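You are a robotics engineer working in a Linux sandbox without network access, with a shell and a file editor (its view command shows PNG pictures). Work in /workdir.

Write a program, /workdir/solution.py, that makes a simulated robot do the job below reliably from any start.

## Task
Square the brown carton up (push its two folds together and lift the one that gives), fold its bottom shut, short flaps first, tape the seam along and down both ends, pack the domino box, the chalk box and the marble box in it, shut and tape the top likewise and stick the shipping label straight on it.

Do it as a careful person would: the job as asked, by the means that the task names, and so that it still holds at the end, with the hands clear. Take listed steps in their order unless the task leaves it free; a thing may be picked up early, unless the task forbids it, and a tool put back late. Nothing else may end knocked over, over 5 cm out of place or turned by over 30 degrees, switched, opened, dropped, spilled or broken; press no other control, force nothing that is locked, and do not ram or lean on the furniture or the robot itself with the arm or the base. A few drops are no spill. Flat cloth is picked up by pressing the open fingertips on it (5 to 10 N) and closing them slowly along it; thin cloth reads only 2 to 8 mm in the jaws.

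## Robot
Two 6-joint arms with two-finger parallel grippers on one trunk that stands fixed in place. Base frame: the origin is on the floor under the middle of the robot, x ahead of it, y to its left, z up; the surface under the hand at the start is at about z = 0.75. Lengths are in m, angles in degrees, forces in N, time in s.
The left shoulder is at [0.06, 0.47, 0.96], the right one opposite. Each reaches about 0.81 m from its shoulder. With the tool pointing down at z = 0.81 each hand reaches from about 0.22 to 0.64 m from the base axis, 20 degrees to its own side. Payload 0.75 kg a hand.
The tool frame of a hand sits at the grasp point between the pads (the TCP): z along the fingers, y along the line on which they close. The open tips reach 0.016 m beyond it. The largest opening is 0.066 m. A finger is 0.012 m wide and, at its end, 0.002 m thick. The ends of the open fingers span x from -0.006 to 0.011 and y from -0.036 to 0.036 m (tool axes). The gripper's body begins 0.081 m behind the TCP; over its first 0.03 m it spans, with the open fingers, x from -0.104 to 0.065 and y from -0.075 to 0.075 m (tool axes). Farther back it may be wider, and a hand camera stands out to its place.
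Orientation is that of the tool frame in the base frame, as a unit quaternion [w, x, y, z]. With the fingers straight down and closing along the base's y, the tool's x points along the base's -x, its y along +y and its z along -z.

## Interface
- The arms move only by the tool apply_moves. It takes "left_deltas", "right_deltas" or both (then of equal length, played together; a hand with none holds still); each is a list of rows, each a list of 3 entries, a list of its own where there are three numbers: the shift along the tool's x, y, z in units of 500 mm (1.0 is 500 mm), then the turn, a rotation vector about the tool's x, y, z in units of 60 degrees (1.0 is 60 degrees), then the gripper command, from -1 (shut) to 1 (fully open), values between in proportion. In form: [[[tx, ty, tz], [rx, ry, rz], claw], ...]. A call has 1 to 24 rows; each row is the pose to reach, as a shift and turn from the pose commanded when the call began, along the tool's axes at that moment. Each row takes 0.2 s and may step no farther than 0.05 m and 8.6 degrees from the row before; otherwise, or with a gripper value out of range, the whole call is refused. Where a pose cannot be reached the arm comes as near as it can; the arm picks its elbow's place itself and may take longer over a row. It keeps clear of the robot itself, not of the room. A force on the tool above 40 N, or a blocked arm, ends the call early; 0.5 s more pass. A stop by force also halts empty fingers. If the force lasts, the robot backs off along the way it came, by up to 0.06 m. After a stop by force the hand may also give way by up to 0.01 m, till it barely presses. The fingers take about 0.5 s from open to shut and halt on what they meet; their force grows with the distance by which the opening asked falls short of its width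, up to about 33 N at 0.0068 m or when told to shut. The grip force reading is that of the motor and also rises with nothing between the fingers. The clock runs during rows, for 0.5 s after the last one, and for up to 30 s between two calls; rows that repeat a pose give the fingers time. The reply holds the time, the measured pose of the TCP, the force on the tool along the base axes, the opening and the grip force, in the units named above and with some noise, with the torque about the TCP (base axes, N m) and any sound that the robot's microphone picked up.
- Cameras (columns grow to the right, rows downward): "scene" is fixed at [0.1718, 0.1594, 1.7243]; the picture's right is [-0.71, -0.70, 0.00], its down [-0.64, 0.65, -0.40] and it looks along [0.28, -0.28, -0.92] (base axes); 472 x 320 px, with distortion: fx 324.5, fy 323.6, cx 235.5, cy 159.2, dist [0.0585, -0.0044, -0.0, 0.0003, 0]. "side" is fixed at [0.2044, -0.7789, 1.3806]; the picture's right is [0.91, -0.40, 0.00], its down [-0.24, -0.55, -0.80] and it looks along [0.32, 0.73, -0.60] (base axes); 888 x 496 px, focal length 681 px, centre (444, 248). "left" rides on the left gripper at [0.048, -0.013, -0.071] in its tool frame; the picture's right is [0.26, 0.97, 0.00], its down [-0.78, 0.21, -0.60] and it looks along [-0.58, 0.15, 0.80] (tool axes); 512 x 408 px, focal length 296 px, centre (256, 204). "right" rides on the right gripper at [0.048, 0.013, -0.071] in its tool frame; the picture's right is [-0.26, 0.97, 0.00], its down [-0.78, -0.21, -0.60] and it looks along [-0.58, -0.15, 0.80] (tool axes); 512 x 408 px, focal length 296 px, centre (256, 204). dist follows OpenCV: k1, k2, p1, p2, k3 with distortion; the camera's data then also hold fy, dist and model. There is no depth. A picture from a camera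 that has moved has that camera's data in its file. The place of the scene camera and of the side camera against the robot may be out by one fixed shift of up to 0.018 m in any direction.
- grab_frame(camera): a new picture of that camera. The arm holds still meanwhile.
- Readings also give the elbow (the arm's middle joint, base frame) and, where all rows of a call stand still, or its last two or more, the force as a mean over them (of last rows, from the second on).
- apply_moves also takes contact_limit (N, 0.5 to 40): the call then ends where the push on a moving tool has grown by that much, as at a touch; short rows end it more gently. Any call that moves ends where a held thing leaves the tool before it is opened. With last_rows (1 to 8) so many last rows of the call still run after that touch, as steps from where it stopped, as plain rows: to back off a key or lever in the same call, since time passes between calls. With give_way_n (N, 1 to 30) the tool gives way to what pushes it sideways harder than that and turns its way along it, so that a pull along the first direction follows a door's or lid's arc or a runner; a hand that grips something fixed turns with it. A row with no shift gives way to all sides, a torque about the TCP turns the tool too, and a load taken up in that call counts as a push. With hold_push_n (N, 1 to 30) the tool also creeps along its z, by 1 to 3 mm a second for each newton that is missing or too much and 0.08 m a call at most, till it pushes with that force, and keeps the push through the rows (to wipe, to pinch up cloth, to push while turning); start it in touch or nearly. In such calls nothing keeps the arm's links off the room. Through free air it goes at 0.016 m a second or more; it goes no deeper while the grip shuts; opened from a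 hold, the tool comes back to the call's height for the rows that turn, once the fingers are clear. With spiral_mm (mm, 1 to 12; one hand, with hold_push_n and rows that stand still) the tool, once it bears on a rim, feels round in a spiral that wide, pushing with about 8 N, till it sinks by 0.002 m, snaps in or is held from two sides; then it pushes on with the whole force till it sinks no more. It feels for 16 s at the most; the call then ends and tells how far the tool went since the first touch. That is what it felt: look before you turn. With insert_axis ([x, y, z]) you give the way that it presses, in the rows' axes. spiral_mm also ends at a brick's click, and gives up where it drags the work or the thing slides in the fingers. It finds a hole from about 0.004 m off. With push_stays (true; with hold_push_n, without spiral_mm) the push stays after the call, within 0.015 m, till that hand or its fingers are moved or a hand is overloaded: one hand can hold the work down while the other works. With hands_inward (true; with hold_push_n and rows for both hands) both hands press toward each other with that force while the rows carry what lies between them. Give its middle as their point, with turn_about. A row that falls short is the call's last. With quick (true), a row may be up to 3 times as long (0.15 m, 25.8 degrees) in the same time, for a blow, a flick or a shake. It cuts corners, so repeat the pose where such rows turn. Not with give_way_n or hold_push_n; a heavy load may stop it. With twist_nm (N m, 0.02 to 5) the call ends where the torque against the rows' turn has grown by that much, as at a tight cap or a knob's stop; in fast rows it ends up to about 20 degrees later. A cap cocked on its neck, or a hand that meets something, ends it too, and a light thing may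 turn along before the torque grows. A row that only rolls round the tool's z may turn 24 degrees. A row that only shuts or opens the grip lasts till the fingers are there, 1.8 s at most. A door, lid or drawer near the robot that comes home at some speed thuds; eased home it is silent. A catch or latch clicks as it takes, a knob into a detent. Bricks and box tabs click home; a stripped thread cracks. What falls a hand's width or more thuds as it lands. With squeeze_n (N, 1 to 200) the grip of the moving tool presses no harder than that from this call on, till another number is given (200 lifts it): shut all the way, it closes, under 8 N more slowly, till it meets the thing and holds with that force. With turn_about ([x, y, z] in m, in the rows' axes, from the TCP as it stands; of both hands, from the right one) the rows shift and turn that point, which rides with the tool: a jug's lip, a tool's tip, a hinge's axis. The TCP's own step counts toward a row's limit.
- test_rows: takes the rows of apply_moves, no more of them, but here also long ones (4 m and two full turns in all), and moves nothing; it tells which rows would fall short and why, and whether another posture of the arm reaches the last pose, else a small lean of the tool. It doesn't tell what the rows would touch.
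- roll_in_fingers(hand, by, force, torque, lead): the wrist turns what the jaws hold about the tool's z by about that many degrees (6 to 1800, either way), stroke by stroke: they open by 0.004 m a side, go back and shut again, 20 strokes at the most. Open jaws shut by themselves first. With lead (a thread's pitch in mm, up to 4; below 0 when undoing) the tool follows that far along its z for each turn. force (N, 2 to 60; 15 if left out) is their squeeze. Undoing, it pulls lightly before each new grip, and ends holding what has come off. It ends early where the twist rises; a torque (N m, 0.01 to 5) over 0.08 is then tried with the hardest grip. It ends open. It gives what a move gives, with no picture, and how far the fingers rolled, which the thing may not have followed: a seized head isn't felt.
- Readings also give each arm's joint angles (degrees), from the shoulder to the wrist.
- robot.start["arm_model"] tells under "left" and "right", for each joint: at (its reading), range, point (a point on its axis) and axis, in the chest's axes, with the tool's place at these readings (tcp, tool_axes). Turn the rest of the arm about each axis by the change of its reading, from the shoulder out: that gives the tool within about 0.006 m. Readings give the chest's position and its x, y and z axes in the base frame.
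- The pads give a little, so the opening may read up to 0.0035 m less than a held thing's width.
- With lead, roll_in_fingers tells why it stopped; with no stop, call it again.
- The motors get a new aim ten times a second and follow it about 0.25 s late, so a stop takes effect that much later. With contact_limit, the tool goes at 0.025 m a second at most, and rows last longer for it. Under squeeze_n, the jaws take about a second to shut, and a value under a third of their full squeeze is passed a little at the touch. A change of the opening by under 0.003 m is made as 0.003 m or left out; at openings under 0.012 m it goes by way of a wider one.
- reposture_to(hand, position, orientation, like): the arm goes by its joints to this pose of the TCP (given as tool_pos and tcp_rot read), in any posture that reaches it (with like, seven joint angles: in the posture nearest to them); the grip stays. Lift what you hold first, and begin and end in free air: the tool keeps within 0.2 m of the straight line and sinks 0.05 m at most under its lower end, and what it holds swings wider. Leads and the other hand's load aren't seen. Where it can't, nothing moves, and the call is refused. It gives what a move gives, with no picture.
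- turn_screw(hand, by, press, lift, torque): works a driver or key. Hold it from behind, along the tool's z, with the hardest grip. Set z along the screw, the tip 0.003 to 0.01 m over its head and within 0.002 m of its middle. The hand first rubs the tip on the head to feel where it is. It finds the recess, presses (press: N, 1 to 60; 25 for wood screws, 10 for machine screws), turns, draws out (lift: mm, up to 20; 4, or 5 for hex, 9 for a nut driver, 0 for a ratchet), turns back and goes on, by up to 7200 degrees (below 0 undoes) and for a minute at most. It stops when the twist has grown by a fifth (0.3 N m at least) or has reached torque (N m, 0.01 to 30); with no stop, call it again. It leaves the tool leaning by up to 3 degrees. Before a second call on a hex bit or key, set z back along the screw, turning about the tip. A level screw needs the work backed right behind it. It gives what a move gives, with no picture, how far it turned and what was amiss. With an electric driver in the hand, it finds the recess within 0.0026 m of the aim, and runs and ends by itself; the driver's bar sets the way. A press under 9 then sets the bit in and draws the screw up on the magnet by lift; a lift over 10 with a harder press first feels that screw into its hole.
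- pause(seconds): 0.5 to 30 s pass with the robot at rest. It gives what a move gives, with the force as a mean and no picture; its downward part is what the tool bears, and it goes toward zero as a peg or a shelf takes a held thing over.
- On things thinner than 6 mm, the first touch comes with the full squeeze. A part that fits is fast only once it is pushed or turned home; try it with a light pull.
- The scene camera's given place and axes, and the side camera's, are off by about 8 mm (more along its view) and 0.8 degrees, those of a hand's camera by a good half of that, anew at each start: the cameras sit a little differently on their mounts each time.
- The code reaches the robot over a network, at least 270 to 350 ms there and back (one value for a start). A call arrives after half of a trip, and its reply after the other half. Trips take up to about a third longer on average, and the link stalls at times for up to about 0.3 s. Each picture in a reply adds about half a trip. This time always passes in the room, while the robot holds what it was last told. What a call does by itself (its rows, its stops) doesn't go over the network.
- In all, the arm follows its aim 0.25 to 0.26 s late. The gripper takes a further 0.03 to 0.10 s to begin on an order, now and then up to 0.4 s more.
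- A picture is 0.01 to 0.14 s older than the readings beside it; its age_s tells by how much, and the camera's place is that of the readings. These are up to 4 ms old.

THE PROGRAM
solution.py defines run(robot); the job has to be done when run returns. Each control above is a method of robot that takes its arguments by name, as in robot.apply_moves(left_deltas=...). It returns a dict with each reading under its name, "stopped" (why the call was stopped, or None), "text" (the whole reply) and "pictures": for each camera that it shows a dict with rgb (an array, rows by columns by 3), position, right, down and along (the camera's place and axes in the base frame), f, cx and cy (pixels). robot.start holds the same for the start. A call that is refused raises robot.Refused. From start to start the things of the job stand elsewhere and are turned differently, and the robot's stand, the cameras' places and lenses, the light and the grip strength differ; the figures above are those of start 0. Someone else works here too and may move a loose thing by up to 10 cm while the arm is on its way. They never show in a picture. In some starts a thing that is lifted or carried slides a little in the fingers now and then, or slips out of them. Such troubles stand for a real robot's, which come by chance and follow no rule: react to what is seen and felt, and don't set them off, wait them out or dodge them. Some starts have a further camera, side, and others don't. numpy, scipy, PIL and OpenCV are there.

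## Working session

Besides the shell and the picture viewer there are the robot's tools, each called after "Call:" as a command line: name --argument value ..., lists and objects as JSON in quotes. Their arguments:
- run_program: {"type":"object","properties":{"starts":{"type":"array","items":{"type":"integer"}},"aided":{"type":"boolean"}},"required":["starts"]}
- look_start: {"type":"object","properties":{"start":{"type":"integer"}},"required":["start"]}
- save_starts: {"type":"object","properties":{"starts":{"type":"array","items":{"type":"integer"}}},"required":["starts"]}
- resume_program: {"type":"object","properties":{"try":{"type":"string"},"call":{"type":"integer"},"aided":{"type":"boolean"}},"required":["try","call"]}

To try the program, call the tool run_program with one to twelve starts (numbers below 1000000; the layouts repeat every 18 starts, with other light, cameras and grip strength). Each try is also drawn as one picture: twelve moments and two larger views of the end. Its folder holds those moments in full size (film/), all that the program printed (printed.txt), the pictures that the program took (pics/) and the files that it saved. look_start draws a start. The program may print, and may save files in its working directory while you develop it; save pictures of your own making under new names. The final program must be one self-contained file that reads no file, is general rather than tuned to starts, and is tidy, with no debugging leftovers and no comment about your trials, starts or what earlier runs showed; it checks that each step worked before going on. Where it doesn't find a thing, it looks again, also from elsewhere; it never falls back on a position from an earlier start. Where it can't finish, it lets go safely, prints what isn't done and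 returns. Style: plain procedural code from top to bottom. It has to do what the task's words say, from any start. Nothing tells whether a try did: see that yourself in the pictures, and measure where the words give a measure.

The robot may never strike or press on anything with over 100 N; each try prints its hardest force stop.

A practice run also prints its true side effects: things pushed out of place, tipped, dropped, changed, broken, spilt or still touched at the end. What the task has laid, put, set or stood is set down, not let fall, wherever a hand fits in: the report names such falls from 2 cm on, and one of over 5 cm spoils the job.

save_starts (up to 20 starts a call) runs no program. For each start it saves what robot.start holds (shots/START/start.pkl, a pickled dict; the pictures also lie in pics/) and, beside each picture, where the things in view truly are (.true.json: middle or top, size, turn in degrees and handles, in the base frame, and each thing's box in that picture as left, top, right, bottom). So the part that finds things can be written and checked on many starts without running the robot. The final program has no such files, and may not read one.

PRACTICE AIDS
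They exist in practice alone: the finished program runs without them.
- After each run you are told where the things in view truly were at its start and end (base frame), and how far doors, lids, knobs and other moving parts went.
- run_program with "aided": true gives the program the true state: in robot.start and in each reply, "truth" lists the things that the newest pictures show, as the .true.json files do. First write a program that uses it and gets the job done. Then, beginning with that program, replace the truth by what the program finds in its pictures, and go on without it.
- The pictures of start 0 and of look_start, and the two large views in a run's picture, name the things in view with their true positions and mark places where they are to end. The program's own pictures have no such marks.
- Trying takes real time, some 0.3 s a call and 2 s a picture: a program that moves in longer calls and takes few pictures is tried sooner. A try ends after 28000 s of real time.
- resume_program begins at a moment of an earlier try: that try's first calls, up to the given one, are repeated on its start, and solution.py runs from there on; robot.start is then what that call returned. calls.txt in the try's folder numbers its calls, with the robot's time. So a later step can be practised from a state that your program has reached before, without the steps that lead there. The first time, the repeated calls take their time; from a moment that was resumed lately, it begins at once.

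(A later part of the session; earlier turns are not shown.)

```bash
cd /workdir && cat src/h_turn.py src/i_fold.py src/j_tape.py
```

```text
# ---------------------------------------------------------------- turning the carton

WORK_YAW = -22      # the heading of the seam at the work spot


def upright(closed):
    """The place of the carton at the work spot, with an open end up and the other one open or closed."""
    height = HIGH + (0.002 if closed else FLAP)
    return np.r_[work_spot() + Z * height, WORK_YAW, 0, 0, 90, np.zeros(4), np.full(4, 90 * closed)]


def carton_points(x):
    """Points on the carton's edges, in its own axes."""
    return shape_of(carton_blocks(x))[0][:, 0]


def carrying(x, goal, axes):
    """The carton's middle and axes on a low way to the goal, where it has the given axes."""
    points, spin = carton_points(x), turn_of(axes @ carton_axes(x).T)
    parts = np.linspace(0, 1, int(max(norm(spin) / 6.5, norm(goal[:2] - x[:2]) / 0.02)) + 2)[1:]
    way = []
    for part, lift in [(0, 0.01), (0, 0.022), *((f, 0.035) for f in (0, *parts)), (1, 0.022), (1, 0.012), (1, 0.005), (1, -0.001)]:
        R = turn(spin * part) @ carton_axes(x)
        way.append((np.r_[x[:2] + part * (goal[:2] - x[:2]), S['table'] + lift - (points @ R[2]).min()], R))
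    return way


def carry_carton(goal):
    """Pinch a flap of the carton's working end and stand the carton at the goal. False if it was lost on the way."""
    def pinch(k, side, sense):
        centre, R, _ = carton_blocks(S['things']['carton'])[4 + k - NEAR]
        return centre + R[:, 2] * (FLAP / 2 - 0.018), axes_zy(R[:, 1] * sind(side) - R[:, 2] * cosd(side), R[:, 0] * sense)

    def poses_of(option, every=4):
        x, (p, R) = S['things']['carton'], pinch(*option[1:4])
        at, axes = x[:3] + carton_axes(x) @ p, carton_axes(x) @ R
        axes = axes_zy(axes[:, 2] - Z * option[4], axes[:, 1])
        way = carrying(x, goal, about_z(goal[YAW] + option[0]))
        held = [(c + K @ p, K @ R, -1.0) for c, K in way[::-every][::-1]]
        return [backed((at, axes), 0.06), (at, axes, claw(0.04)), *held, backed(held[-1], 0.05)]

    def options():
        x, found = S['things']['carton'], []
        points, blocks = carton_points(x), carton_blocks(x)
        for half in (0, 180):
            way = carrying(x, goal, about_z(goal[YAW] + half))
            crowded = 6 * ramp(min(clearance((c + points @ K.T, 0), room('carton', 'table')) for c, K in way), 0.03, -0.01) ** 2
            for k, side, sense, dip in product((NEAR, FAR, LEFT, RIGHT), (0, 25, -25), (1, -1), (0, 0.14)):
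                p, R = pinch(k, side, sense)
                free = clearance((p + gripper_points(0.04) @ R.T, 0), blocks[:4 + k - NEAR] + blocks[5 + k - NEAR:])
                if free > 0.008 and (carton_axes(x) @ p)[2] > 0.04 and abs(x[k]) < 20:
                    found.append((crowded + len(way) / 20 + dip, (half, k, side, sense, dip)))
        return found

    poses = poses_of(reach_for('carton', 'right', options, poses_of), 1)
    move(right=poses[0])
    move(right=poses[1], step=0.015, hold=1)
    set_grip('right', -1, hold=4, squeeze_n=200)
    held = 0.001 < gap('right') < 0.008 and carry('right', poses[2:-1])
    set_grip('right', claw(0.03))
    if held:
        S['things']['carton'] = goal
    move(right=backed(aim('right'), 0.05))
    return held


def stand_on_flaps():
    """Stand the squared carton at the work spot with the end up that faced the robot: its bottom."""
    x = S['things']['carton']
    S['things']['carton'] = np.r_[x[:3], x[YAW] - 180, 0, 90, 180 - x[SHEAR], np.zeros(8)]
    check(carry_carton(upright(False)), 'lost')
    see_carton(shear=True, flaps=(NEAR, FAR, LEFT, RIGHT))


# ---------------------------------------------------------------- folding the flaps

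FLANK = np.array([0.0075, 0, TIP])      # the lower edge of the fingertips of a leaning hand


def seam():
    """The upright carton's middle, the way along its seam toward the robot, and the way across it to the left."""
    x = S['things']['carton']
    return x[:3], -heading(x[YAW]), heading(x[YAW] + 90)


def outward(k):
    return heading(S['things']['carton'][YAW] + (180, 0, 90, -90)[k - NEAR])


def on_flap(k, angle, far, off=0.002):
    """The point `far` from the fold of a flap that stands at `angle`, and `off` outside its middle plane."""
    out = outward(k)
    hinge = seam()[0] + (out * (WIDE + CARD / 2) + Z * HIGH if k >= LEFT else out * (LONG + CARD / 2) + Z * (HIGH - CARD))
    return hinge + (Z * cosd(angle) - out * sind(angle)) * far + (out * cosd(angle) + Z * sind(angle)) * off


def leaning(near, left):
    """The direction of fingers whose hand leans by these angles toward the carton's near end and to its left."""
    _, t, w = seam()
    return unit(-t * np.tan(np.radians(near)) - w * np.tan(np.radians(left)) - Z)


def note_flaps(**angles):
    for k, name in enumerate(('near', 'far', 'left', 'right'), NEAR):
        S['things']['carton'][k] = angles.get(name, S['things']['carton'][k])


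def on_short_flaps(angle, left=0):
    """The shut left hand on the near flap, and the far finger of the open right hand on the far flap."""
    _, t, w = seam()
    push = {k: -(outward(k) * cosd(angle) + Z * sind(angle)) * 3 * ramp(angle, 0, 30) for k in (NEAR, FAR)}
    near = placed(on_flap(NEAR, angle, 0.056 - 0.016 * ramp(angle, 50, 100)) + w * 0.018, axes_zx(leaning(46, left), -Z), FLANK)
    far = placed(on_flap(FAR, angle, 0.056) + w * 0.018, axes_zy(leaning(-8 - 12 * ramp(angle, 20, 90), -15), t), (0.0025, -0.033, TIP))
    return dict(left=(*near, -1.0, push[NEAR]), right=(*far, 1.0, push[FAR]))


def astride(near, left, up, force=0.0):
    """The open right hand with the tip of its near finger at this place over the middle of the carton's top."""
    middle, t, w = seam()
    point = middle + t * near + w * left + Z * (HIGH + up)
    return (*placed(point, axes_zy(leaning(-20, -15), t), (0.0025, 0.034, TIP)), 1.0, -Z * force)


def on_edge(k, angle, near, azimuth, lean, force):
    """A shut hand that bears down on the edge of a long flap with the flank of its fingers, from that flap's side.

    The fingers do not slip there, whereas the carton would slide away from a push on the flap's face."""
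    t = seam()[1]
    R = axes_zx(-(outward(k) * cosd(azimuth) + t * sind(azimuth)) * sind(lean) - Z * cosd(lean), -Z)
    return (*placed(on_flap(k, angle, FLAP) + t * near, R, FLANK + [0.0066, 0, -0.022]), -1.0, force)


def on_long_flap(k, angle, azimuth):
    """The left hand folding the left flap, or the right hand folding the right one till its tips are on the left one."""
    force = -np.interp(angle, (-25, 0), (2.5, 5)) * (Z + outward(k) * 0.3 * ramp(angle, 70, 45))
    if k == LEFT:
        return on_edge(k, angle, 0.087, azimuth, 90 - 14 * ramp(angle, 45, 70), force)
    return on_edge(k, angle, -0.045, azimuth, 90 - 33 * ramp(angle, 30, 78), force - Z * 3 * ramp(angle, 72, 84))


def pressing(near, left, R, width=0.0):
    """A hand with these axes that presses on the carton's top at this place from its middle."""
    middle, t, w = seam()
    return (*placed(middle + t * near + w * left + Z * (HIGH + 0.002), R, FLANK), claw(width), -Z * 12)


def from_left(azimuths, leans):
    """Axes of the left hand leaning to the left, and turned by an azimuth toward the carton's near end."""
    _, t, w = seam()
    return [axes_zx(-(w * cosd(a) + t * sind(a)) * sind(lean) - Z * cosd(lean), -Z) for a, lean in product(azimuths, leans)]


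def check_bearing(hand):
    """A hand that presses on the carton sinks far if it has missed it, and stays high if something is in the way."""
    check(abs(pose(hand)[0][2] - aim(hand)[0][2]) < 0.008, f'the {hand} hand does not bear on the carton as it should')


def set_on(hand, target):
    """Lower a hand from above on to what it is to press, and press."""
    move(**{hand: shifted(target, Z * 0.008)}, step=0.02)
    move(**{hand: target[:3]}, step=0.004)
    move(**{hand: target}, hold=2)
    check_bearing(hand)


def press(hand, targets):
    """Bring a hand over the target that suits it best and press there."""
    set_on(hand, approach(hand, targets, lambda target: [shifted(target, Z * 0.045), target]))


def lift_off(hand, by=Z * 0.045):
    """Ease a hand's push and take it away."""
    follow(**{hand: between(aim(hand), shifted(aim(hand), Z * 0.012), 4) + between(shifted(aim(hand), Z * 0.012), shifted(aim(hand), by), 4)})


def fold_short_flaps():
    """Fold both short flaps in, and keep them down with the right hand."""
    first = min(-15, *S['things']['carton'][NEAR:LEFT] - 12)
    approach('right', [0], lambda _: [shifted(on_short_flaps(first)['right'], Z * 0.04), astride(0.047, 0.01, 0)])
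    left = approach('left', (0, 12, 24), lambda left: [shifted(on_short_flaps(first, left)['left'], Z * 0.05 + seam()[1] * 0.02),
                                                       on_short_flaps(50, left)['left'], on_short_flaps(100, left)['left']])
    move(**on_short_flaps(first, left), step=0.02)
    sweep(lambda angle: on_short_flaps(angle, left), first, 100, 4.5, hold=1)
    move(right=astride(0.03, 0.014, 0.0025, 3), step=0.005)
    move(right=astride(0.047, 0.01, -0.0145, 5.5), step=0.005, hold=1)
    note_flaps(near=90, far=90)
    shift('left', Z * 0.09 + seam()[1] * 0.07)


def fold_long_flap(hand, k, azimuths, goal):
    """Set a hand on a long flap and fold it to an angle. Gives the function for that hand's further poses."""
    first = S['things']['carton'][k]
    azimuth = approach(hand, azimuths, lambda azimuth: [shifted(on_long_flap(k, first, azimuth), Z * 0.04)]
                       + [on_long_flap(k, angle, azimuth) for angle in (first, 45, 70, 85)])

    def poses_at(angle):
        return {hand: on_long_flap(k, angle, azimuth)}

    set_on(hand, poses_at(first)[hand])
    sweep(poses_at, first, goal, 4, hold=1)
    check_bearing(hand)
    return poses_at


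def fold_long_flaps():
    """Fold the left flap and then the right one over the short ones. The hands take turns in holding them down."""
    w = seam()[2]
    poses_at = fold_long_flap('left', LEFT, (33, 20, 8), 42)
    move(right=astride(0.045, 0.002, 0.01), step=0.006)
    move(right=astride(0.03, -0.004, 0.06), step=0.012)
    move(right=astride(0, -0.02, 0.12))
    sweep(poses_at, 42, 86, 4, hold=1)
    note_flaps(left=90)
    press('right', [pressing(-0.055, 0.035, axes_zy(leaning(-6, left), w)) for left in (0, -8)])
    lift_off('left')
    press('left', [pressing(0.045, 0.03, R) for R in from_left((25, 12, 38), (48, 40))])
    lift_off('right')
    fold_long_flap('right', RIGHT, (0, -15, 15), 84)
    note_flaps(right=90)
    lift_off('left')
    press('left', [pressing(0.068, 0, R, 0.036 / abs(R[:, 1] @ w)) for R in from_left((55, 70, 42), (45, 35, 55))])
    lift_off('right')


# ---------------------------------------------------------------- taping

GRIP = np.array([-0.083, -0.0255, 0.023])       # where the lying gun is gripped
NOSE = np.array([0.104, -0.067, 0])             # the corner on which it is tipped up
GUN_MIDDLE = np.array([-0.01, -0.017, 0.029])
GUN_WAY = [np.array(q, float) for q in ((-10, -12, 122, 90, 55, 130), (0, -12, 102, 0, 16, 0), (0, -12, 102, 0, -16, 0),
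                                        (0, -12, 105, -85, -40, 88))]       # turns the wrist over while the gun hangs
END, TOP = LONG + CARD + 0.012, HIGH + 0.014       # the roller's middle on an end wall and on the top


def gun_axes(tilt, t):
    """The axes of the upright gun whose nose points down and by `tilt` toward t, the way that it tapes."""
    return axes_zx(np.cross(Z, t), t * sind(tilt) - Z * cosd(tilt))


def hold_gun(p, R):
    """Note the gun's place in the right hand."""
    S['right'].update(held=(p, R), point=p + R @ ROLLER, load=p + SHAPES['gun'][0][::3, 0] @ R.T)


def with_gun(spot, point, axes):
    """The right hand's pose that brings a spot of the gun to a point."""
    p, R = S['right']['held']
    return (*placed(point, axes @ R.T, p + R @ spot), -1.0)


def tipping(x, roll, swing):
    """The right hand's poses from the gun lying at x to the gun in the air. It is too heavy to be lifted level."""
    flat, t = about_z(x[YAW]), heading(x[YAW] + 180 - swing)
    first, last, nose = flat @ turn(X * roll), gun_axes(-62, t), x[:3] + flat @ NOSE
    poses = [with_gun(GRIP, x[:3] + flat @ GRIP, first)]
    for _, axes in between((nose, first), (nose, last), 16):
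        poses.append(with_gun(NOSE, nose + Z * 0.01 * np.sqrt(1 - axes[2, 2] ** 2), axes))
    return poses + between(poses[-1], with_gun(NOSE, nose + Z * 0.15, gun_axes(-72, t)), 6)


def take_gun():
    """Pick the gun up and bring it over the table's far side. Gives where it lay and how it was taken."""
    def poses_of(option):
        poses = tipping(S['things']['gun'], *option)
        return [backed(poses[0], 0.1, 0.05)] + poses[::2]

    flipped = np.diag([1.0, -1, -1])
    S['right']['held'] = -flipped @ GRIP, flipped
    options = [(abs(roll) / 20 + abs(swing - 30) / 60, (roll, swing)) for roll in (0, 6, 11) for swing in (0, 15, 30, 45)]
    option = reach_for('gun', 'right', lambda: options, poses_of)
    move(right=poses_of(option)[0])
    x = S['things'].pop('gun')
    poses = tipping(x, *option)
    move(right=(*poses[0][:2], claw(0.05)), step=0.02, hold=1)
    set_grip('right', -1, hold=4, squeeze_n=200)
    check(0.015 < gap('right') < 0.028, 'the gun was missed')
    hold_gun(*S['right']['held'])
    follow(right=poses[1:17])
    S['right']['weight'] = Z * 4.5, flipped @ (GUN_MIDDLE - GRIP)
    follow(right=poses[17:])
    swing_joints('right', GUN_WAY)
    return x, option


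def put_gun_back(x, option):
    swing_joints('right', GUN_WAY[::-1])
    poses = tipping(x, *option)[::-1]
    swing_joints('right', [inverse('right', *poses[0][:2], near=GUN_WAY[0])])
    follow(right=poses[1:7])
    empty('right')
    follow(right=poses[7:], hold=1)
    set_grip('right', claw(0.05), hold=3)
    S['things']['gun'] = x
    move(right=backed(poses[-1], 0.1, 0.05))


def rolling(near, up, tilt, push=0 * Z):
    """The right hand's pose with the gun's roller at this place from the carton's middle."""
    middle, t, _ = seam()
    return (*with_gun(ROLLER, middle + t * near + Z * up, gun_axes(tilt, t)), push)


def lay_tape():
    """Roll the tape up the far end, along the seam and down the near end, and cut it."""
    _, t, w = seam()
    swing_joints('right', [inverse('right', *rolling(-END - 0.025, 0.13, 10)[:2], near=GUN_WAY[-1])])
    move(right=rolling(-END - 0.012, 0, 14), step=0.02, hold=1)
    move(right=rolling(-END, 0, 14, t * 8), step=0.003, hold=2)
    S['snapped'] = False
    move(right=rolling(-END, TOP - 0.012, 14, t * 8), step=0.006)
    for target in (rolling(-END + 0.004, TOP + 0.006, 14, t * 6), rolling(-END + 0.034, TOP + 0.003, 12),
                   rolling(-END + 0.034, TOP, 8, -Z * 7)):
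        move(right=target, step=0.004)
    move(right=rolling(-0.025, TOP, -20, -Z * 8), step=0.008)
    lift_off('left', Z * 0.05 + w * 0.06 + t * 0.02)
    press('left', [pressing(0, 0.06, R) for R in from_left((9, 20, 32, -5), (49, 57))])
    move(right=rolling(0.06, TOP, -45, -Z * 9), step=0.008)
    move(right=rolling(END - 0.012, TOP, -56, -Z * 8), step=0.008, hold=1)
    move(right=rolling(END + 0.008, TOP - 0.004, -54), step=0.004)
    move(right=rolling(END + 0.006, TOP - 0.026, -54), step=0.004)
    move(right=rolling(END, TOP - 0.026, -54, -t * 10), step=0.003)
    move(right=rolling(END, -0.008, -54, -t * 10), step=0.006, hold=1)
    for tilt in (-48, -42, -36, -30, -24):
        if not S['snapped']:
            move(right=rolling(END, -0.008, tilt, -t * 9), step=0.006, hold=1)
    move(right=rolling(END + 0.03, 0, -30), step=0.006, hold=1)
    check(S['snapped'], 'the tape is not cut')
    lift_off('left', Z * 0.1 + w * 0.1)
    move(right=rolling(END + 0.01, 0.12, -25))
    park('left')


def close_end():
    """Fold the carton's upper end shut and tape it."""
    fold_short_flaps()
    fold_long_flaps()
    taken = take_gun()
    lay_tape()
    put_gun_back(*taken)
```

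```bash
cd /workdir && cat dev/dbg.py dev/e40.py dev/e41.py dev/e42.py dev/e45.py dev/e49.py dev/e50.py
```

```text
# ---- dev only
import pickle, os, time, traceback
np.set_printoptions(precision=4, suppress=True, linewidth=170)
DBG={'n':0,'T':{},'now':{},'quiet':False}
START=int(os.getcwd().split('start')[-1]) if 'start' in os.getcwd() else -1
def A(*v): return np.array(v,float)
_call=call; _picture=picture
def call(name,**kw):
    r=_call(name,**kw); DBG['n']+=1
    if r.get('truth'):
        DBG['now']={t['name']:t for t in r['truth']}; DBG['T'].update(DBG['now'])
    if 'time' in r:
        extra=[l for l in r['text'].split('\n') if not l.startswith(('time','left_','right_','chest','left joints','right joints','stops so far'))]
        if extra and not DBG['quiet']: print('   >>',DBG['n'],[e[:150] for e in extra])
        with open('trace.txt','a') as f:
            where='>'.join(x.name for x in traceback.extract_stack()[:-1] if x.filename.endswith('solution.py') and x.name not in('run','stages','move','swing_joints','play','follow','<module>','call'))
            if extra: f.write('      >> %s %s\n'%([e[:200] for e in extra],[np.round(joints(h)).astype(int).tolist() for h in HANDS]))
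            f.write('%d t=%.0f %s %s | %s\n'%(DBG['n'],r['time'],where,' '.join('%s %s e%s F%s g%.1f'%(h[0].upper(),np.round(pose(h)[0]*1000).astype(int),np.round((pose(h)[0]-aim(h)[0])*1000).astype(int),np.round(r[h+'_wrist_force']).astype(int),gap(h)*1000) for h in HANDS if h+'_deltas' in kw),ctext()+gtext()))
    return r
def picture(hand):
    s=_picture(hand); s['n']=DBG['n']; pickle.dump(dict(s,truth=DBG.get('now'),things=dict(S['things'])),open('shot_%03d.pkl'%DBG['n'],'wb')); return s
def mark(name):
    open('marks.txt','a').write('%s %d t %.0f cpu %.0f\n'%(name,DBG['n'],S['read']['time'],time.process_time())); pickle.dump(({k:v for k,v in S.items() if k!='robot'},DBG),open(f'state_{name}.pkl','wb'))
def resume(robot,run,name):
    a,b=pickle.load(open(f'/workdir/runs/{run}/state_{name}.pkl','rb')); S.update(snapped=False); S.update(a); DBG.update(b); S['robot']=robot
def ctruth(T=None):
    """front wall centre, axes (u,v,w), theta, flaps from whatever truth parts are listed"""
    T=T or DBG['now']; P={n[13:]:t for n,t in T.items() if n.startswith('brown carton ') and 'pivot' in t}
    w=[P[n]['now'] for n in('left wall','right wall') if n in P]+[180-P[n]['now'] for n in('back wall',) if n in P]
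    t=w[0] if w else DBG.get('theta',90); DBG['theta']=t
    e=A(-cosd(t),0,sind(t)); n=A(sind(t),0,cosd(t)); a=A(.11,0,.0015); b=A(-.11,0,.0015); U,V=X,Y
    M={'left wall':(a+.15*e,-V),'right wall':(b,-V),'back wall':(b+.15*e,-V)}
    for end,s in(('bottom',-1),('top',1)):
        M[f'front {end} flap']=(s*.0505*V,-s*U); M[f'back {end} flap']=(b+.15*e+A(.11,0,.00175)+s*.0505*V,s*U)
        M[f'left {end} flap']=(a+.075*e+n*.00175+s*.047*V,-s*e); M[f'right {end} flap']=(b+.075*e-n*.00175+s*.047*V,s*e)
    ks=[k for k in P if k in M]
    if len(ks)<2: return None
    F=A(1,-1,1); m=np.array([M[k][0]*F for k in ks]); d=np.array([P[k]['pivot'] for k in ks])
    H=(d-d.mean(0)).T@(m-m.mean(0))+0.01*sum(np.outer(P[k]['axis'],M[k][1]*F) for k in ks)
    Uu,_,Vt=np.linalg.svd(H); R=Uu@np.diag([1,1,np.linalg.det(Uu@Vt)])@Vt
    return d.mean(0)-R@m.mean(0),R*F,t,{''.join(x[0] if x not in('back','bottom') else x[:2] for x in k.split()[:2]):P[k]['now'] for k in ks if 'flap' in k}
def ctext(T=None):
    c=ctruth(T)
    if c is None: return ''
    O,R,t,f=c; mid=O+R@A(-.075*cosd(t),0,.075*sind(t)+.0015)
    return 'C%s y%.1f up%s th%.0f %s'%(np.round(mid*1000).astype(int),wrap(yaw_of(R[:,0] if abs(R[2,0])<.7 else R[:,2]),180),np.round(np.degrees(np.arcsin(R[2]))).astype(int),t,' '.join('%s=%.0f'%kv for kv in sorted(f.items()) if abs(kv[1])>2))
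def side():
    if "side" in DBG.get("cams",()): call("grab_frame",camera="side")
def scene(): call('grab_frame',camera='scene')
def gtruth():
    g=DBG['now'].get('red tape gun')
    if not g: return None
    p,R=pose('right'); d=unit(np.array(g['centre'])-g['handles'][0]); z=unit(R[:,2]-d*(d@R[:,2])); a=turn(z*10.3)@d; b=np.cross(-z,a)
    return np.array(g['centre'])+a*.037+b*.009+z*.029,np.column_stack([a,b,-z])
def gtext():
    g=gtruth()
    if 'gun' in S['things'] or g is None or 'carton' not in S['things']: return ''
    p,R=pose('right'); r=g[0]+g[1]@ROLLER; m,t,w=seam(); c=ctruth()
    if c: m=c[0]+c[1]@A(-.075*cosd(c[2]),0,.075*sind(c[2])+.0015)
    return ' G piv%.0f inp%.0f tool%s carton%s'%(np.degrees(np.arcsin(g[1][:,0]@R[:,2])),np.degrees(np.arcsin(g[1][:,0]@R[:,1])),np.round(R.T@(r-p)*1000).astype(int),np.round(A(t,w,Z)@(r-m)*1000).astype(int))
def rep(tag):
    print(tag,DBG['n'],np.round(S['things']['carton'][:3]*1000),np.round(S['things']['carton'][3:11]),ctext()); mark(tag)
def rep(tag):
    print(tag,DBG['n'],np.round(S['things']['carton'][:3]*1000),np.round(S['things']['carton'][3:11]),ctext()); mark(tag)
def guarded(f):
    try: f()
    except Failed as e: print('FAILED',e,[(x.name,x.lineno) for x in traceback.extract_tb(e.__traceback__)][1:]); mark('failed')
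def run(robot):
    resume(robot,'055_start1','back'); C,t,w=seam()
    P0=C+t*0.055+Z*0.035; P1=A(.47,-.13,0); h0=yaw_of(t)
    corners=np.array([t*a+Z*b for a in(-.1685,.0585) for b in(-.1605,.017)])
    def hands(P,a,out,F,w):
        RL=turn(w*a)@axes_zx(-w,-Z); RR=axes_zx(w*cosd(8)-Z*sind(8),-Z)
        return dict(left=(*placed(P+w*(0.0785+out),RL,(0.002,0,TIP+0.001)),1.0,-w*F),right=(*placed(P-w*(0.0785+out),RR,(0.002,0,TIP+0.001)),-1.0,w*F))
    def at(a,lift,out=0,F=9):
        P=P0+(P1-P0)*a/90; P[2]=0.75+lift-(corners@turn(w*a).T)[:,2].min(); return hands(P,a,out,F,turn(Z*(180-h0)*a/90)@w)
    for h in HANDS: goto(h,raised(at(0,0,0.03,0)[h],Z*0.1),*[at(a,0.02)[h] for a in range(0,91,15)])
    move(**at(0,0,0.02,0)); move(**at(0,0,0,0),step=0.006); move(**at(0,0),step=0.0006,hold=1); show('squeeze'); carton()
    move(**at(0,0.02),step=0.005); carton()
    for a in(0,30,60): arcs(lambda a:at(a,0.02),a,a+30,5); show(a+30); carton(); side()
    move(**at(90,-0.002),step=0.005,hold=1); show('down'); carton()
    move(**at(90,-0.002,0.003,0),step=0.001); move(**at(90,0,0.03,0)); carton(); mark('end')
    if real() and abs(cframe()[1][2,0])<0.95: return
    t,w=-X,Y
    for h in HANDS: shift(h,Z*0.13-SIDE[h]*w*0.03)
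    swing(left=(A(.36,.2,1.1),axes_zx(-Z-Y*0.4,-X)))
    C2=cframe()[0] if real() else P1+t*0.035+Z*.8635
    z=(-t*cosd(25)+w*sind(25)); R=axes_zy(z*cosd(8)-Z*sind(8),-Z); R0=axes_zy(z,-Z); rel=t*0.104+Z*0.112
    t1=heading(165); T1=turn(Z*(165-yaw_of(t)))@turn(w*90); C1=A(.41,-.16,.75+.0525)
    box=np.array([t*a+w*b+Z*c for a in(-.0525,.1255) for b in(-.0785,.0785) for c in(-.1135,.1135)])
    path=[(C2+rel+Z*0.03*f,R0) for f in(.3,.65,1)]
    for f in np.linspace(0,1,18)[1:]:
        T=turn(turn_of(T1)*f); c=C2+(C1-C2)*f; c[2]=.78-(box@T.T)[:,2].min(); path.append((c+T@rel,T@R0))
    p=C2+rel
    goto('right',(p-z*0.05+Z*0.06,R,claw(0.04)),*path)
    move(right=(p-z*0.05,R)); move(right=(p,R),step=0.015,hold=1); set_grip('right',-1,hold=4); show('pinched','r'); carton()
    follow(right=path[:10]); carton(); side(); follow(right=path[10:]); carton()
    move(right=(C1+T1@rel-Z*0.001,T1@R0),step=0.008,hold=1); carton()
    set_grip('right',claw(0.03)); shift('right',Z*0.08); carton(); side(); qs(); mark('up')
def run(robot):
    resume(robot,'057_start1','up'); C,t,w=seam()
    def flare(h,phi):
        out=-SIDE[h]*w; back=unit(out+t*(0.6 if h=='left' else 0.3)); R=axes_zx(-back*sind(48)-Z*cosd(48),-Z); s=0.022
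        at=on_flap(C+out*0.0765+Z*0.0505+t*0.01,-out,phi,0.075,0.002)+Z*0.006*ramp(-phi,0,12)
        return (*placed(at,R,(0.008+0.3*s,0,TIP-s)),-1.0,(-Z*4+out*2*(1-ramp(phi,45,70)))*ramp(phi,-5,22))
    P=lambda phi:{h:flare(h,phi) for h in HANDS}
    shift('right',Z*0.05)
    for h in HANDS: goto(h,raised(flare(h,-10),Z*0.05),*[flare(h,k) for k in range(0,91,15)])
    move(**P(-10),step=0.012); carton()
    arcs(P,-10,40,5,hold=1); show('40'); carton(); side()
    arcs(P,40,85,5,hold=1); show('85'); carton(); side()
    arcs(lambda phi:{h:flare(h,phi)[:3] for h in HANDS},85,30,6); move(**{h:raised(flare(h,30),Z*0.07) for h in HANDS}); carton(); mark('flared')
    if real() and max(flaps().get('ft',-50),flaps().get('bat',-50))>-20: return
    C,t,w=seam()
    items=[(A(.273,.247,.79),-98,.034,0.030,0,0.007,0.005),(A(.361,.214,.784),-91,.028,0.033,0,0.041,0.0),(A(.375,.323,.801),-87,.045,-0.071,25,0.007,0)]
    M=A(.245,.04,.75); park=(A(.33,-.33,1.05),DOWN,1.0); swing(right=park)
    for k,(top,yaw,H,u,lean,floor,off) in enumerate(items):
        M=A(.30,.03,.75) if lean else A(.255,.04,.75); R=axes_zx(-Z,-heading(yaw)); p=top+Z*(TIP-0.016); RM=axes_zx(-Z,-X)
        goto('left',(p+Z*0.07,R,1.0),*between((p,R),(M+Z*H,RM),5)); move(left=(p,R),step=0.015,hold=1); set_grip('left',-1,hold=6,squeeze_n=12); show('grip','l')
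        shift('left',Z*0.05,step=0.02); move(left=(M+Z*(H+0.05),RM)); move(left=(M+Z*(H-0.001),RM),step=0.012,hold=1); set_grip('left',1.0); shift('left',Z*0.08); swing(left=(A(.3,.3,.98),DOWN))
        name=['domino box','chalk box','marble box'][k]
        it=DBG['now'].get(name); print(it and (it['centre'],it['yaw'])); c=A(*it['centre'][:2],.75) if it and real() else M
        R=axes_zx(-Z*cosd(lean)+X*sind(lean),-X); G=placed(c+Z*(H-0.012)+X*off,R,(0.002,0,TIP))
        T=turn(Z*(yaw_of(t)-180)); base=C-Z*0.0525; at=lambda u,z: placed(base+t*u+Z*(z+H-0.012),T@R,(0.002,0,TIP))
        goto('right',(G[0]+Z*0.15,R,1.0),G,at(u,0.2),at(u,floor)); move(right=G,step=0.02,hold=1); set_grip('right',-1,hold=6,squeeze_n=12); show('grip','r')
        shift('right',Z*0.19); u0=0.018 if lean==0 else -0.05; move(right=at(u0,0.19)); picture('right'); move(right=at(u0,0.075),step=0.015,hold=1); show('in','r'); carton()
        move(right=at(u,0.07),step=0.005); move(right=at(u,floor-0.002),step=0.008,hold=1); show('down','r'); side()
        set_grip('right',claw(gap('right')+0.011) if real() else 1.0,hold=3); move(right=at((u+u0)/2,0.08),step=0.012); move(right=at(u0,0.2)); picture('right'); carton()
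        it=DBG['now'].get(name)
        if it: print(name,np.round(A(t,w,Z)@(it['centre']-base)*1000),it['yaw'],it['tilt'])
        swing(right=park)
    scene(); mark('packed')
def run(robot):
    resume(robot,'058_start1','packed'); C,t,w=seam()
    L=A(.487,.228,.831); f=heading(-5); s=np.cross(Z,f)
    goto('left',look_pose('left',L-f*0.02+Z*0.15,L-f*0.0,f)); picture('left')
    goto('left',look_pose('left',L-f*0.14+Z*0.075,L-f*0.03,Z)); picture('left')
    def grip(d,up,pitch,g):
        R=axes_zy(f*cosd(pitch)-Z*sind(pitch),Z); return (*placed(L+f*(-0.057+d)+Z*up,R,(0.002,0,TIP)),g)
    def lab(tag):
        print(tag,np.round(pose('left')[0]*1000),S['read']['left_wrist_force'],gap('left'),[{k:v for k,v in x.items() if k in('name','centre','yaw','tilt','size')} for n,x in DBG['now'].items() if 'label' in n and 'feeder' not in n])
    g=claw(0.035)
    goto('left',grip(-0.03,0.03,25,g),grip(0.012,0,25,g)); move(left=grip(-0.015,0.002,22,g),hold=1); picture('left'); move(left=grip(0.014,-0.003,22,g),step=0.008,hold=1); lab('at'); picture('left'); side()
    set_grip('left',-1,hold=4,squeeze_n=200); lab('shut'); picture('left'); mark('pinched')
    for k in range(3):
        move(left=grip(0.014-0.01*(k+1),0.015*(k+1),22,-1),step=0.005,hold=1); lab(k); picture('left'); side()
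    move(left=grip(-0.06,0.08,22,-1),step=0.008,hold=1); lab('free'); picture('left'); side(); mark('peeled')
def stages():
    square_up(); rep('square')
    stand_on_flaps(); rep('stand')
    fold_short_flaps(); picture('left'); rep('short')
    fold_long_flaps(); picture('right'); rep('folded')
    taken=take_gun(); S['taken']=taken; picture('right'); rep('gun')
    lay_tape(); rep('taped')
    put_gun_back(*taken); rep('back')
    see_carton(HANDS,(LEFT,RIGHT)); rep('seen')
def run(robot):
    DBG['quiet']=True
    begin(robot); survey(); mark('survey')
    stages()
def stages():
    fold_short_flaps(); rep('short')
    fold_long_flaps(); picture('right'); rep('folded')
    taken=take_gun(); S['taken']=taken; picture('right'); rep('gun')
    lay_tape(); rep('taped')
    put_gun_back(*taken); rep('back')
    see_carton(HANDS,(LEFT,RIGHT)); rep('seen')
def run(robot):
    resume(robot,'064_start2','stand')
    try: stages()
    except Failed as e: print('FAILED',e,[x.name for x in traceback.extract_tb(e.__traceback__)])
def run(robot):
    resume(robot,'068_start2','short'); S['read']=robot.start; DBG['n']=118; note_flaps(left=90)
    for h in HANDS: sync(h)
    _,t,w=seam(); S['left']['grip']=-1.0; S['right']['grip']=claw(0.04)
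    p,R=pose('left'); move(left=(p,R,-1.0,-Z*12),hold=2)
    for a in (-14,-5,0,4,8,12,17,23,30,38,46):
        move(right=on_right_flap(a),hold=1); scene()
        print(a,[np.round(A(t,w,Z)@(pose(h)[0]-seam()[0])*1000) for h in HANDS],[np.round(A(t,w,Z)@S['read'][h+'_wrist_force']) for h in HANDS],DBG['T'].get('brown carton front bottom flap',{}).get('now'),ctext())
```

```bash
cd /workdir; cat dev/dry.py dev/mocks.py dev/u.py dev/mk.sh dev/tr.sh; cat dev/all.txt
```

```text
# dry.py eN.py run:mark [run:mark ...] [-v] : runs stages() of an experiment on a kinematic mock
import sys,os,traceback,builtins
exec(open('/workdir/dev/u.py').read())
os.makedirs('/tmp/dry',exist_ok=True); os.chdir('/tmp/dry')
exec(open('/workdir/dev/dbg.py').read()); exec(open('/workdir/dev/'+sys.argv[1]).read())
V='-v' in sys.argv; say=builtins.print
def where(): return '>'.join('%s:%d'%(x.name,x.lineno) for x in traceback.extract_stack()[:-2] if x.filename=='<string>' and x.name not in('<module>','follow','move','sweep','shift','swing_joints','stages','travel','move_exactly'))
def play(tracks,**o):
    worst={}; q5=99; lim=99; parts={n:shape_at(n)[1] for n in S['things'] if n!='carton' and n not in IGNORE}; parts['trunk']=TRUNK
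    for k in range(max(map(len,tracks.values()))):
        for h,tr in tracks.items(): S[h]['aim'],S[h]['grip'],S[h]['push']=tr[min(k,len(tr)-1)]
        B={h:body(h,S[h]['aim'],S[h]['grip']) for h in HANDS}
        for h in tracks:
            q=S[h]['aim']; q5=min(q5,abs(q[4])); lim=min(lim,(q-LIMITS[:,0]).min(),(LIMITS[:,1]-q).min(),q[2]-20)
            for n,b in parts.items(): worst[h[0]+':'+n]=min(worst.get(h[0]+':'+n,9),clearance(B[h],b))
        worst['arms']=min(worst.get('arms',9),apart(*B.values()))
    DBG['t']=DBG.get('t',0)+max(map(len,tracks.values()))*.2+1
    bad=' '.join('%s=%.0f'%(k,v*1000) for k,v in worst.items() if v<0.012)+(' q5=%.0f'%q5 if q5<17 and 'travel' not in str(traceback.extract_stack()) else '')+(' lim=%.0f'%lim if lim<6 else '')
    flip=len(tracks)==1 and 'swing_joints' in str(traceback.extract_stack()) and q5<17
    if flip and not V and bad.strip().startswith('q5'): return True
    if 'worst' in DBG:
        for k,v in [(k,v*1000) for k,v in worst.items()]+[('q5',99 if flip else q5),('lim',lim)]:
            if v<DBG['worst'].get(k,(25,))[0]: DBG['worst'][k]=(v,where().split('>')[-1])
    elif bad.strip() or V: say('   ',where(),bad,[np.round(S[h]['aim']).astype(int).tolist() for h in tracks])
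    return True
IGNORE=set()
def call(n,**k): return S['read']
_move=move
def move(*a,**k):
    S['snapped']=True; return _move(*a,**k)
def joints(h): return S[h]['aim']
def gap(h): return (S[h]['grip']+1)*.033
def sync(h): pass
def reposture(h,q,c): S[h]["aim"]=q
def picture(h): return None
def see_carton_again(shots): pass
def see_carton(hands=HANDS,*a,**k):
    for hand in hands: look(hand,S['things']['carton'][:3]+Z*.03,0.34,35,unit([-0.3,-SIDE[hand],0]))
def locate(name,shots): return True
rep=side=scene=mark=lambda *a,**k:None
if os.path.exists('/workdir/dev/mocks.py'): exec(open('/workdir/dev/mocks.py').read())
for arg in sys.argv[2:]:
    if arg[0]=='-': continue
    r,m=arg.split(':'); S.clear(); state(r,m); DBG['t']=0; t0=time.process_time(); say(r)
    try: stages(); say('    ok, robot time %.0f cpu %.0f'%(DBG['t'],time.process_time()-t0))
    except Failed as e: say('    FAILED',[(x.name,x.lineno) for x in traceback.extract_tb(e.__traceback__)][2:],e)
def still_there(name,hands): return True
_gap=gap
def gap(h): return _gap(h) if S[h]['grip']>-1 or sys._getframe(1).f_code.co_name in('body','situated') else 0.02 if 'gun' not in S['things'] else 0.05 if 'item' in str(traceback.extract_stack()) else 0.003
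import os,sys
for f in sorted(os.listdir('/workdir/src')):
    if f.endswith('.py') and f[0]!='z': exec(open('/workdir/src/'+f).read())
import pickle,glob
np.set_printoptions(precision=4, suppress=True, linewidth=170)
def A(*v): return np.array(v,float)
def shots_of(run): return [pickle.load(open(f,'rb')) for f in sorted(glob.glob(f'/workdir/runs/{run}/shot_*.pkl'))]
def state(run,name):
    a,b=pickle.load(open(f'/workdir/runs/{run}/state_{name}.pkl','rb')); S.update(a); return b
def rect(s,O,a,b,na,nb,res):
    i,j=np.meshgrid(np.arange(na),np.arange(nb)); m=project(s,O+i[...,None]*res*a+j[...,None]*res*b).astype(np.float32)
    return cv2.remap(s['rgb'],m[...,0],m[...,1],cv2.INTER_CUBIC)
def save(ims,cols=None,name='a'):
    cols=cols or len(ims); H=max(i.shape[0] for i in ims); W=max(i.shape[1] for i in ims); M=np.zeros(((len(ims)+cols-1)//cols*H,cols*W,3),np.uint8)
    for k,i in enumerate(ims):
        if i.ndim==2: i=np.dstack([i]*3)
        M[k//cols*H:k//cols*H+i.shape[0],k%cols*W:k%cols*W+i.shape[1]]=i
    cv2.imwrite(f'/workdir/v/{name}.png',M[:,:,::-1])
import json
def layout(k):
    T={}
    for f in sorted(glob.glob(f'/workdir/shots/{k}/pics/*.true.json')):
        for t in json.load(open(f))['things']: T.setdefault(t['name'],t)
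    return T
def draw(shot,shapes,others=(),scale=1.0,mask=True):
    im=shot['rgb'].copy()
    if mask: im[free_view(shot)==0]//=2
    im=cv2.resize(im,None,fx=scale,fy=scale,interpolation=cv2.INTER_CUBIC)
    for sh,col in zip(shapes,[(255,0,255),(0,255,255),(255,255,0),(0,0,255)]*5):
        for a,b in (project(shot,sh[0][in_sight(shot,sh,others)])+.5)*scale-.5:
            if max(abs(a).max(),abs(b).max())<3000: cv2.line(im,tuple((a*16).astype(int)),tuple(((a+(b-a)*.5)*16).astype(int)),col,1,cv2.LINE_AA,4)
    return im
def finger_masks(s):
    p,R=s['tool']; f=FINGER+[0,s['gap']/2,0]; return [p+f@R.T,p+(f*[1,-1,1])@R.T]
#!/bin/bash
# mk.sh experiment.py : solution.py = src (without z_) + dbg + experiment
cd /workdir; cat $(ls src/[a-y]*.py) dev/dbg.py dev/$1 > solution.py; python -m py_compile solution.py
#!/bin/bash
# tr.sh run from [to] : trace lines
awk -v a=$2 -v b=${3:-9999} '/^ +>>/{m=$0;next} $1>=a&&$1<=b&&$0!~/still_picture/{if(m)print m; print} {m=""}' /workdir/runs/$1/trace.txt | sed 's/\[ */[/g; s/  */ /g; s/[a-z_]*>\([a-z_]*>[a-z_]*\)/\1/g' | cut -c1-${4:-210}
009_start0:survey 009_start1:survey 060_start2:survey 060_start3:survey 060_start4:survey 060_start5:survey 060_start6:survey 009_start7:survey 060_start8:survey
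```

View /workdir/start0/pics/000_side.png

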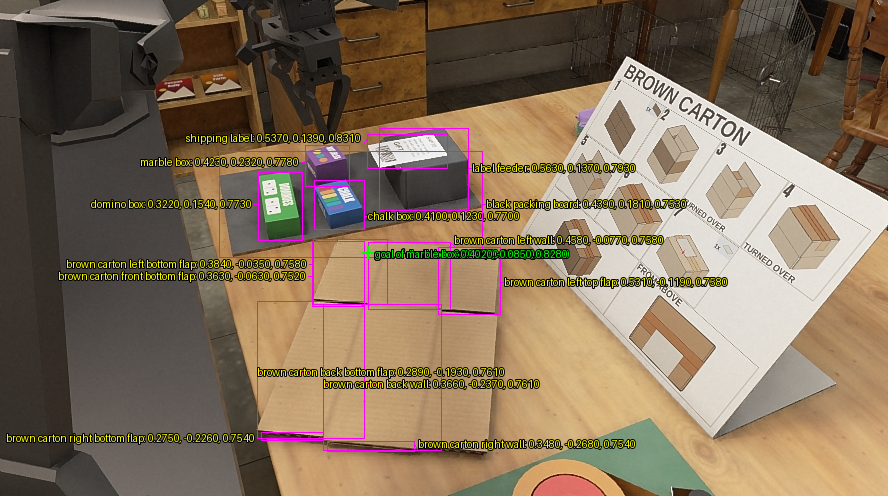

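View /workdir/runs/070_start2/film.png

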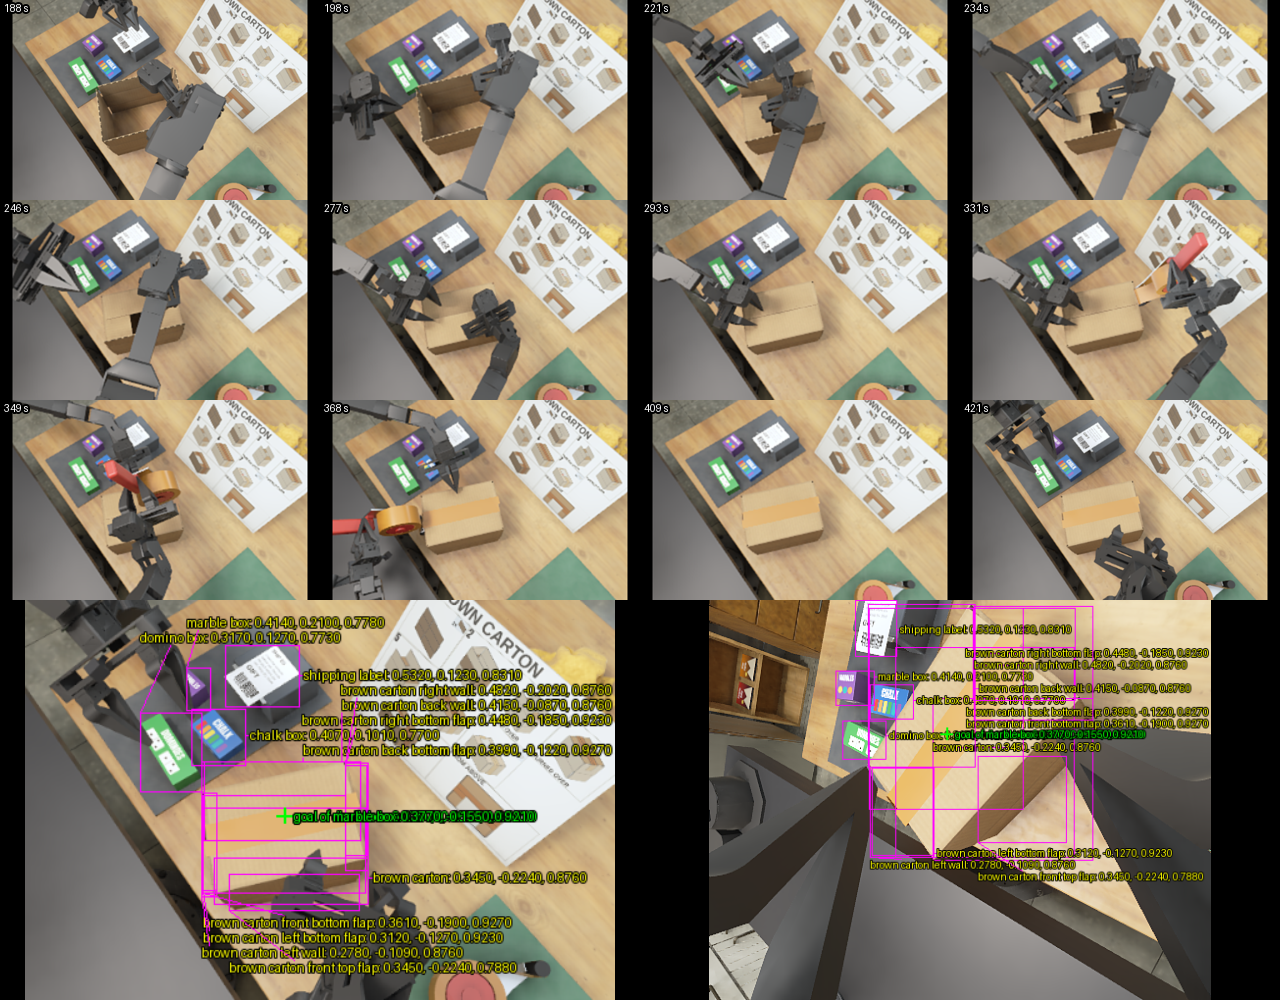

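```bash
cd /workdir && cat runs/070_start2/marks.txt runs/070_start2/printed.txt | tail -40; ls runs | tail -30; cat runs/057_start1/printed.txt | cut -c1-220 | tail -40
```

```text
short 93 t 212 cpu 1
folded 128 t 283 cpu 1
gun 142 t 321 cpu 2
taped 167 t 383 cpu 3
back 176 t 410 cpu 3
seen 182 t 420 cpu 4
short 93 [ 389. -156.  882.] [-22.   0.   0.  94.  90.  90.  -1.   2.] C[ 381 -156  876] y-23.8 up[  0 -90   0] th88 lbo=102 rbo=102
folded 128 [ 389. -156.  882.] [-22.   0.   0.  94.  90.  90.  90.  90.] C[ 379 -157  876] y-24.6 up[  0 -90   0] th88 babo=90 fbo=90 ft=2 lbo=90 rbo=90
gun 142 [ 389. -156.  882.] [-22.   0.   0.  94.  90.  90.  90.  90.] C[ 380 -157  876] y-24.7 up[  0 -90   0] th88 babo=90 fbo=90 lbo=90 rbo=90
taped 167 [ 389. -156.  882.] [-22.   0.   0.  94.  90.  90.  90.  90.] C[ 380 -156  876] y-24.6 up[  0 -90   0] th88 babo=90 fbo=90 lbo=90 rbo=90
back 176 [ 389. -156.  882.] [-22.   0.   0.  94.  90.  90.  90.  90.] C[ 380 -156  876] y-24.6 up[  0 -90   0] th88 fbo=90 lbo=90 rbo=90
seen 182 [ 386. -156.  879.] [-24.   0.   0.  94.  90.  90.  70.  11.] C[ 380 -156  876] y-24.7 up[  0 -90   0] th88 babo=90 fbo=90 lbo=90 rbo=90
054_start1
055_start1
056_start1
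057_start1
058_start1
059_start1
060_start2
060_start3
060_start4
060_start5
060_start6
060_start8
061_start0
061_start1
061_start4
061_start5
062_start0
062_start1
062_start2
062_start4
063_start0
063_start1
063_start2
064_start2
065_start2
066_start2
067_start2
068_start2
069_start2
070_start2
183 squeeze l [391 -16 910] err [ 0.1  1.1 -2.8] [ 0.2  0.2 -0. ] F [-4.4, 15.4, 1.4] gap 0.0659 
183 squeeze r [ 308 -187  915] err [3.4 0.1 0.6] [ 0.2  0.2 -0.7] F [-7.3, -11.4, 0.8] gap 0.0 
    carton  mid [ 401 -123  877] u [ 0.89 -0.45 -0.  ] v [-0.  0. -1.] th 88.8 babo=90 bat=0 fbo=90 ft=1 lbo=90 rbo=90 rt=-0
    carton  mid [ 402 -122  897] u [ 0.89 -0.45 -0.02] v [-0.01  0.02 -1.  ] th 88.8 babo=90 bat=0 fbo=90 ft=1 lbo=90 rbo=90 rt=-0
185 30 l [417 -21 999] err [-2.   0.2  4. ] [-0.3 -1.  -0.4] F [8.7, 0.6, -3.1] gap 0.0659 
185 30 r [ 361 -202  996] err [ 2.  -0.6 -1.1] [-0.2  0.  -0.4] F [-5.3, -7.3, -0.8] gap 0.0 
    carton  mid [ 410 -113  934] u [ 0.77 -0.25 -0.59] v [-0.56  0.2  -0.8 ] th 88.7 babo=90 bat=0 fbo=90 ft=1 lbo=90 rbo=90 rt=-0
187 60 l [ 446  -27 1003] err [ 0.1 -0.   5.9] [-0.4 -0.7 -0.3] F [1.7, 7.0, 2.9] gap 0.0658 
187 60 r [ 414 -215 1000] err [-0.5  0.1 -0.8] [-0.7  0.1 -0.4] F [-5.9, -6.0, 0.2] gap 0.0 
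    carton  mid [ 411 -112  935] u [ 0.33 -0.06 -0.94] v [-0.93  0.17 -0.34] th 88.7 babo=90 bat=0 fbo=90 ft=1 lbo=90 rbo=90 rt=-0
189 90 l [474 -34 939] err [1.5 0.3 0.5] [ 0.3  0.  -0.1] F [-5.6, 12.1, 3.2] gap 0.0658 
189 90 r [ 468 -226  940] err [-1.9 -0.6 -2.7] [-0.6  0.2 -0.1] F [-6.6, -6.8, 0.2] gap 0.0 
    carton  mid [ 442 -121  882] u [ 0.13 -0.01 -0.99] v [-0.99  0.1  -0.13] th 88.7 babo=90 bat=0 fbo=90 ft=1 lbo=90 rbo=90 rt=-0
191 down l [474 -35 922] err [ 2.  -0.   5.2] [-0.7 -0.2  0.2] F [-3.0, 10.5, 6.5] gap 0.0651 
191 down r [ 474 -226  923] err [ 3.6 -1.2  1.9] [ 0.  -0.3 -0.4] F [-5.9, -8.2, 5.2] gap 0.0 
    carton  mid [ 442 -123  868] u [ 0.05 -0.01 -1.  ] v [-1.    0.08 -0.05] th 88.7 babo=90 bat=0 fbo=90 ft=1 lbo=90 rbo=90 rt=-0
    carton  mid [ 440 -122  863] u [ 0.    0.02 -1.  ] v [-1.    0.07  0.  ] th 88.7 babo=90 bat=0 fbo=90 ft=1 lbo=90 rbo=90 rt=-0
MARK end call 193
201 pinched r [ 337 -120  977] err [0.3 2.1 1.6] [0.7 0.  0.2] F [-2.5, -2.7, 4.0] gap 0.0028 
    carton  mid [ 433 -120  864] u [-0.    0.01 -1.  ] v [-1.    0.02  0.  ] th 88.7 babo=90 bat=0 fbo=90 ft=1 lbo=90 rbo=90 rt=-3
    carton  mid [ 424 -138  910] u [-0.57  0.12 -0.81] v [-0.81  0.09  0.58] th 88.7 babo=90 bat=0 fbo=90 ft=1 lbo=90 rbo=90 rt=-1
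    carton  mid [ 412 -165  829] u [-0.96  0.27 -0.11] v [-0.09  0.07  0.99] th 88.7 babo=90 bat=0 fbo=90 ft=1 lbo=90 lt=1 rbo=90 rt=-5
    carton  mid [ 412 -162  808] u [-0.96  0.28 -0.03] v [-0.02  0.04  1.  ] th 88.7 babo=90 bat=0 fbo=90 ft=1 lbo=90 lt=1 rbo=90 rt=-0
    carton  mid [ 413 -164  803] u [-0.96  0.27 -0.  ] v [-0. -0.  1.] th 88.7 babo=90 bat=0 fbo=90 ft=1 lt=1 rbo=90 rt=-0
    q  [[33, -1, 86, 18, 83, 33], [25, 25, 73, 20, 67, -56]]
MARK up call 208
```

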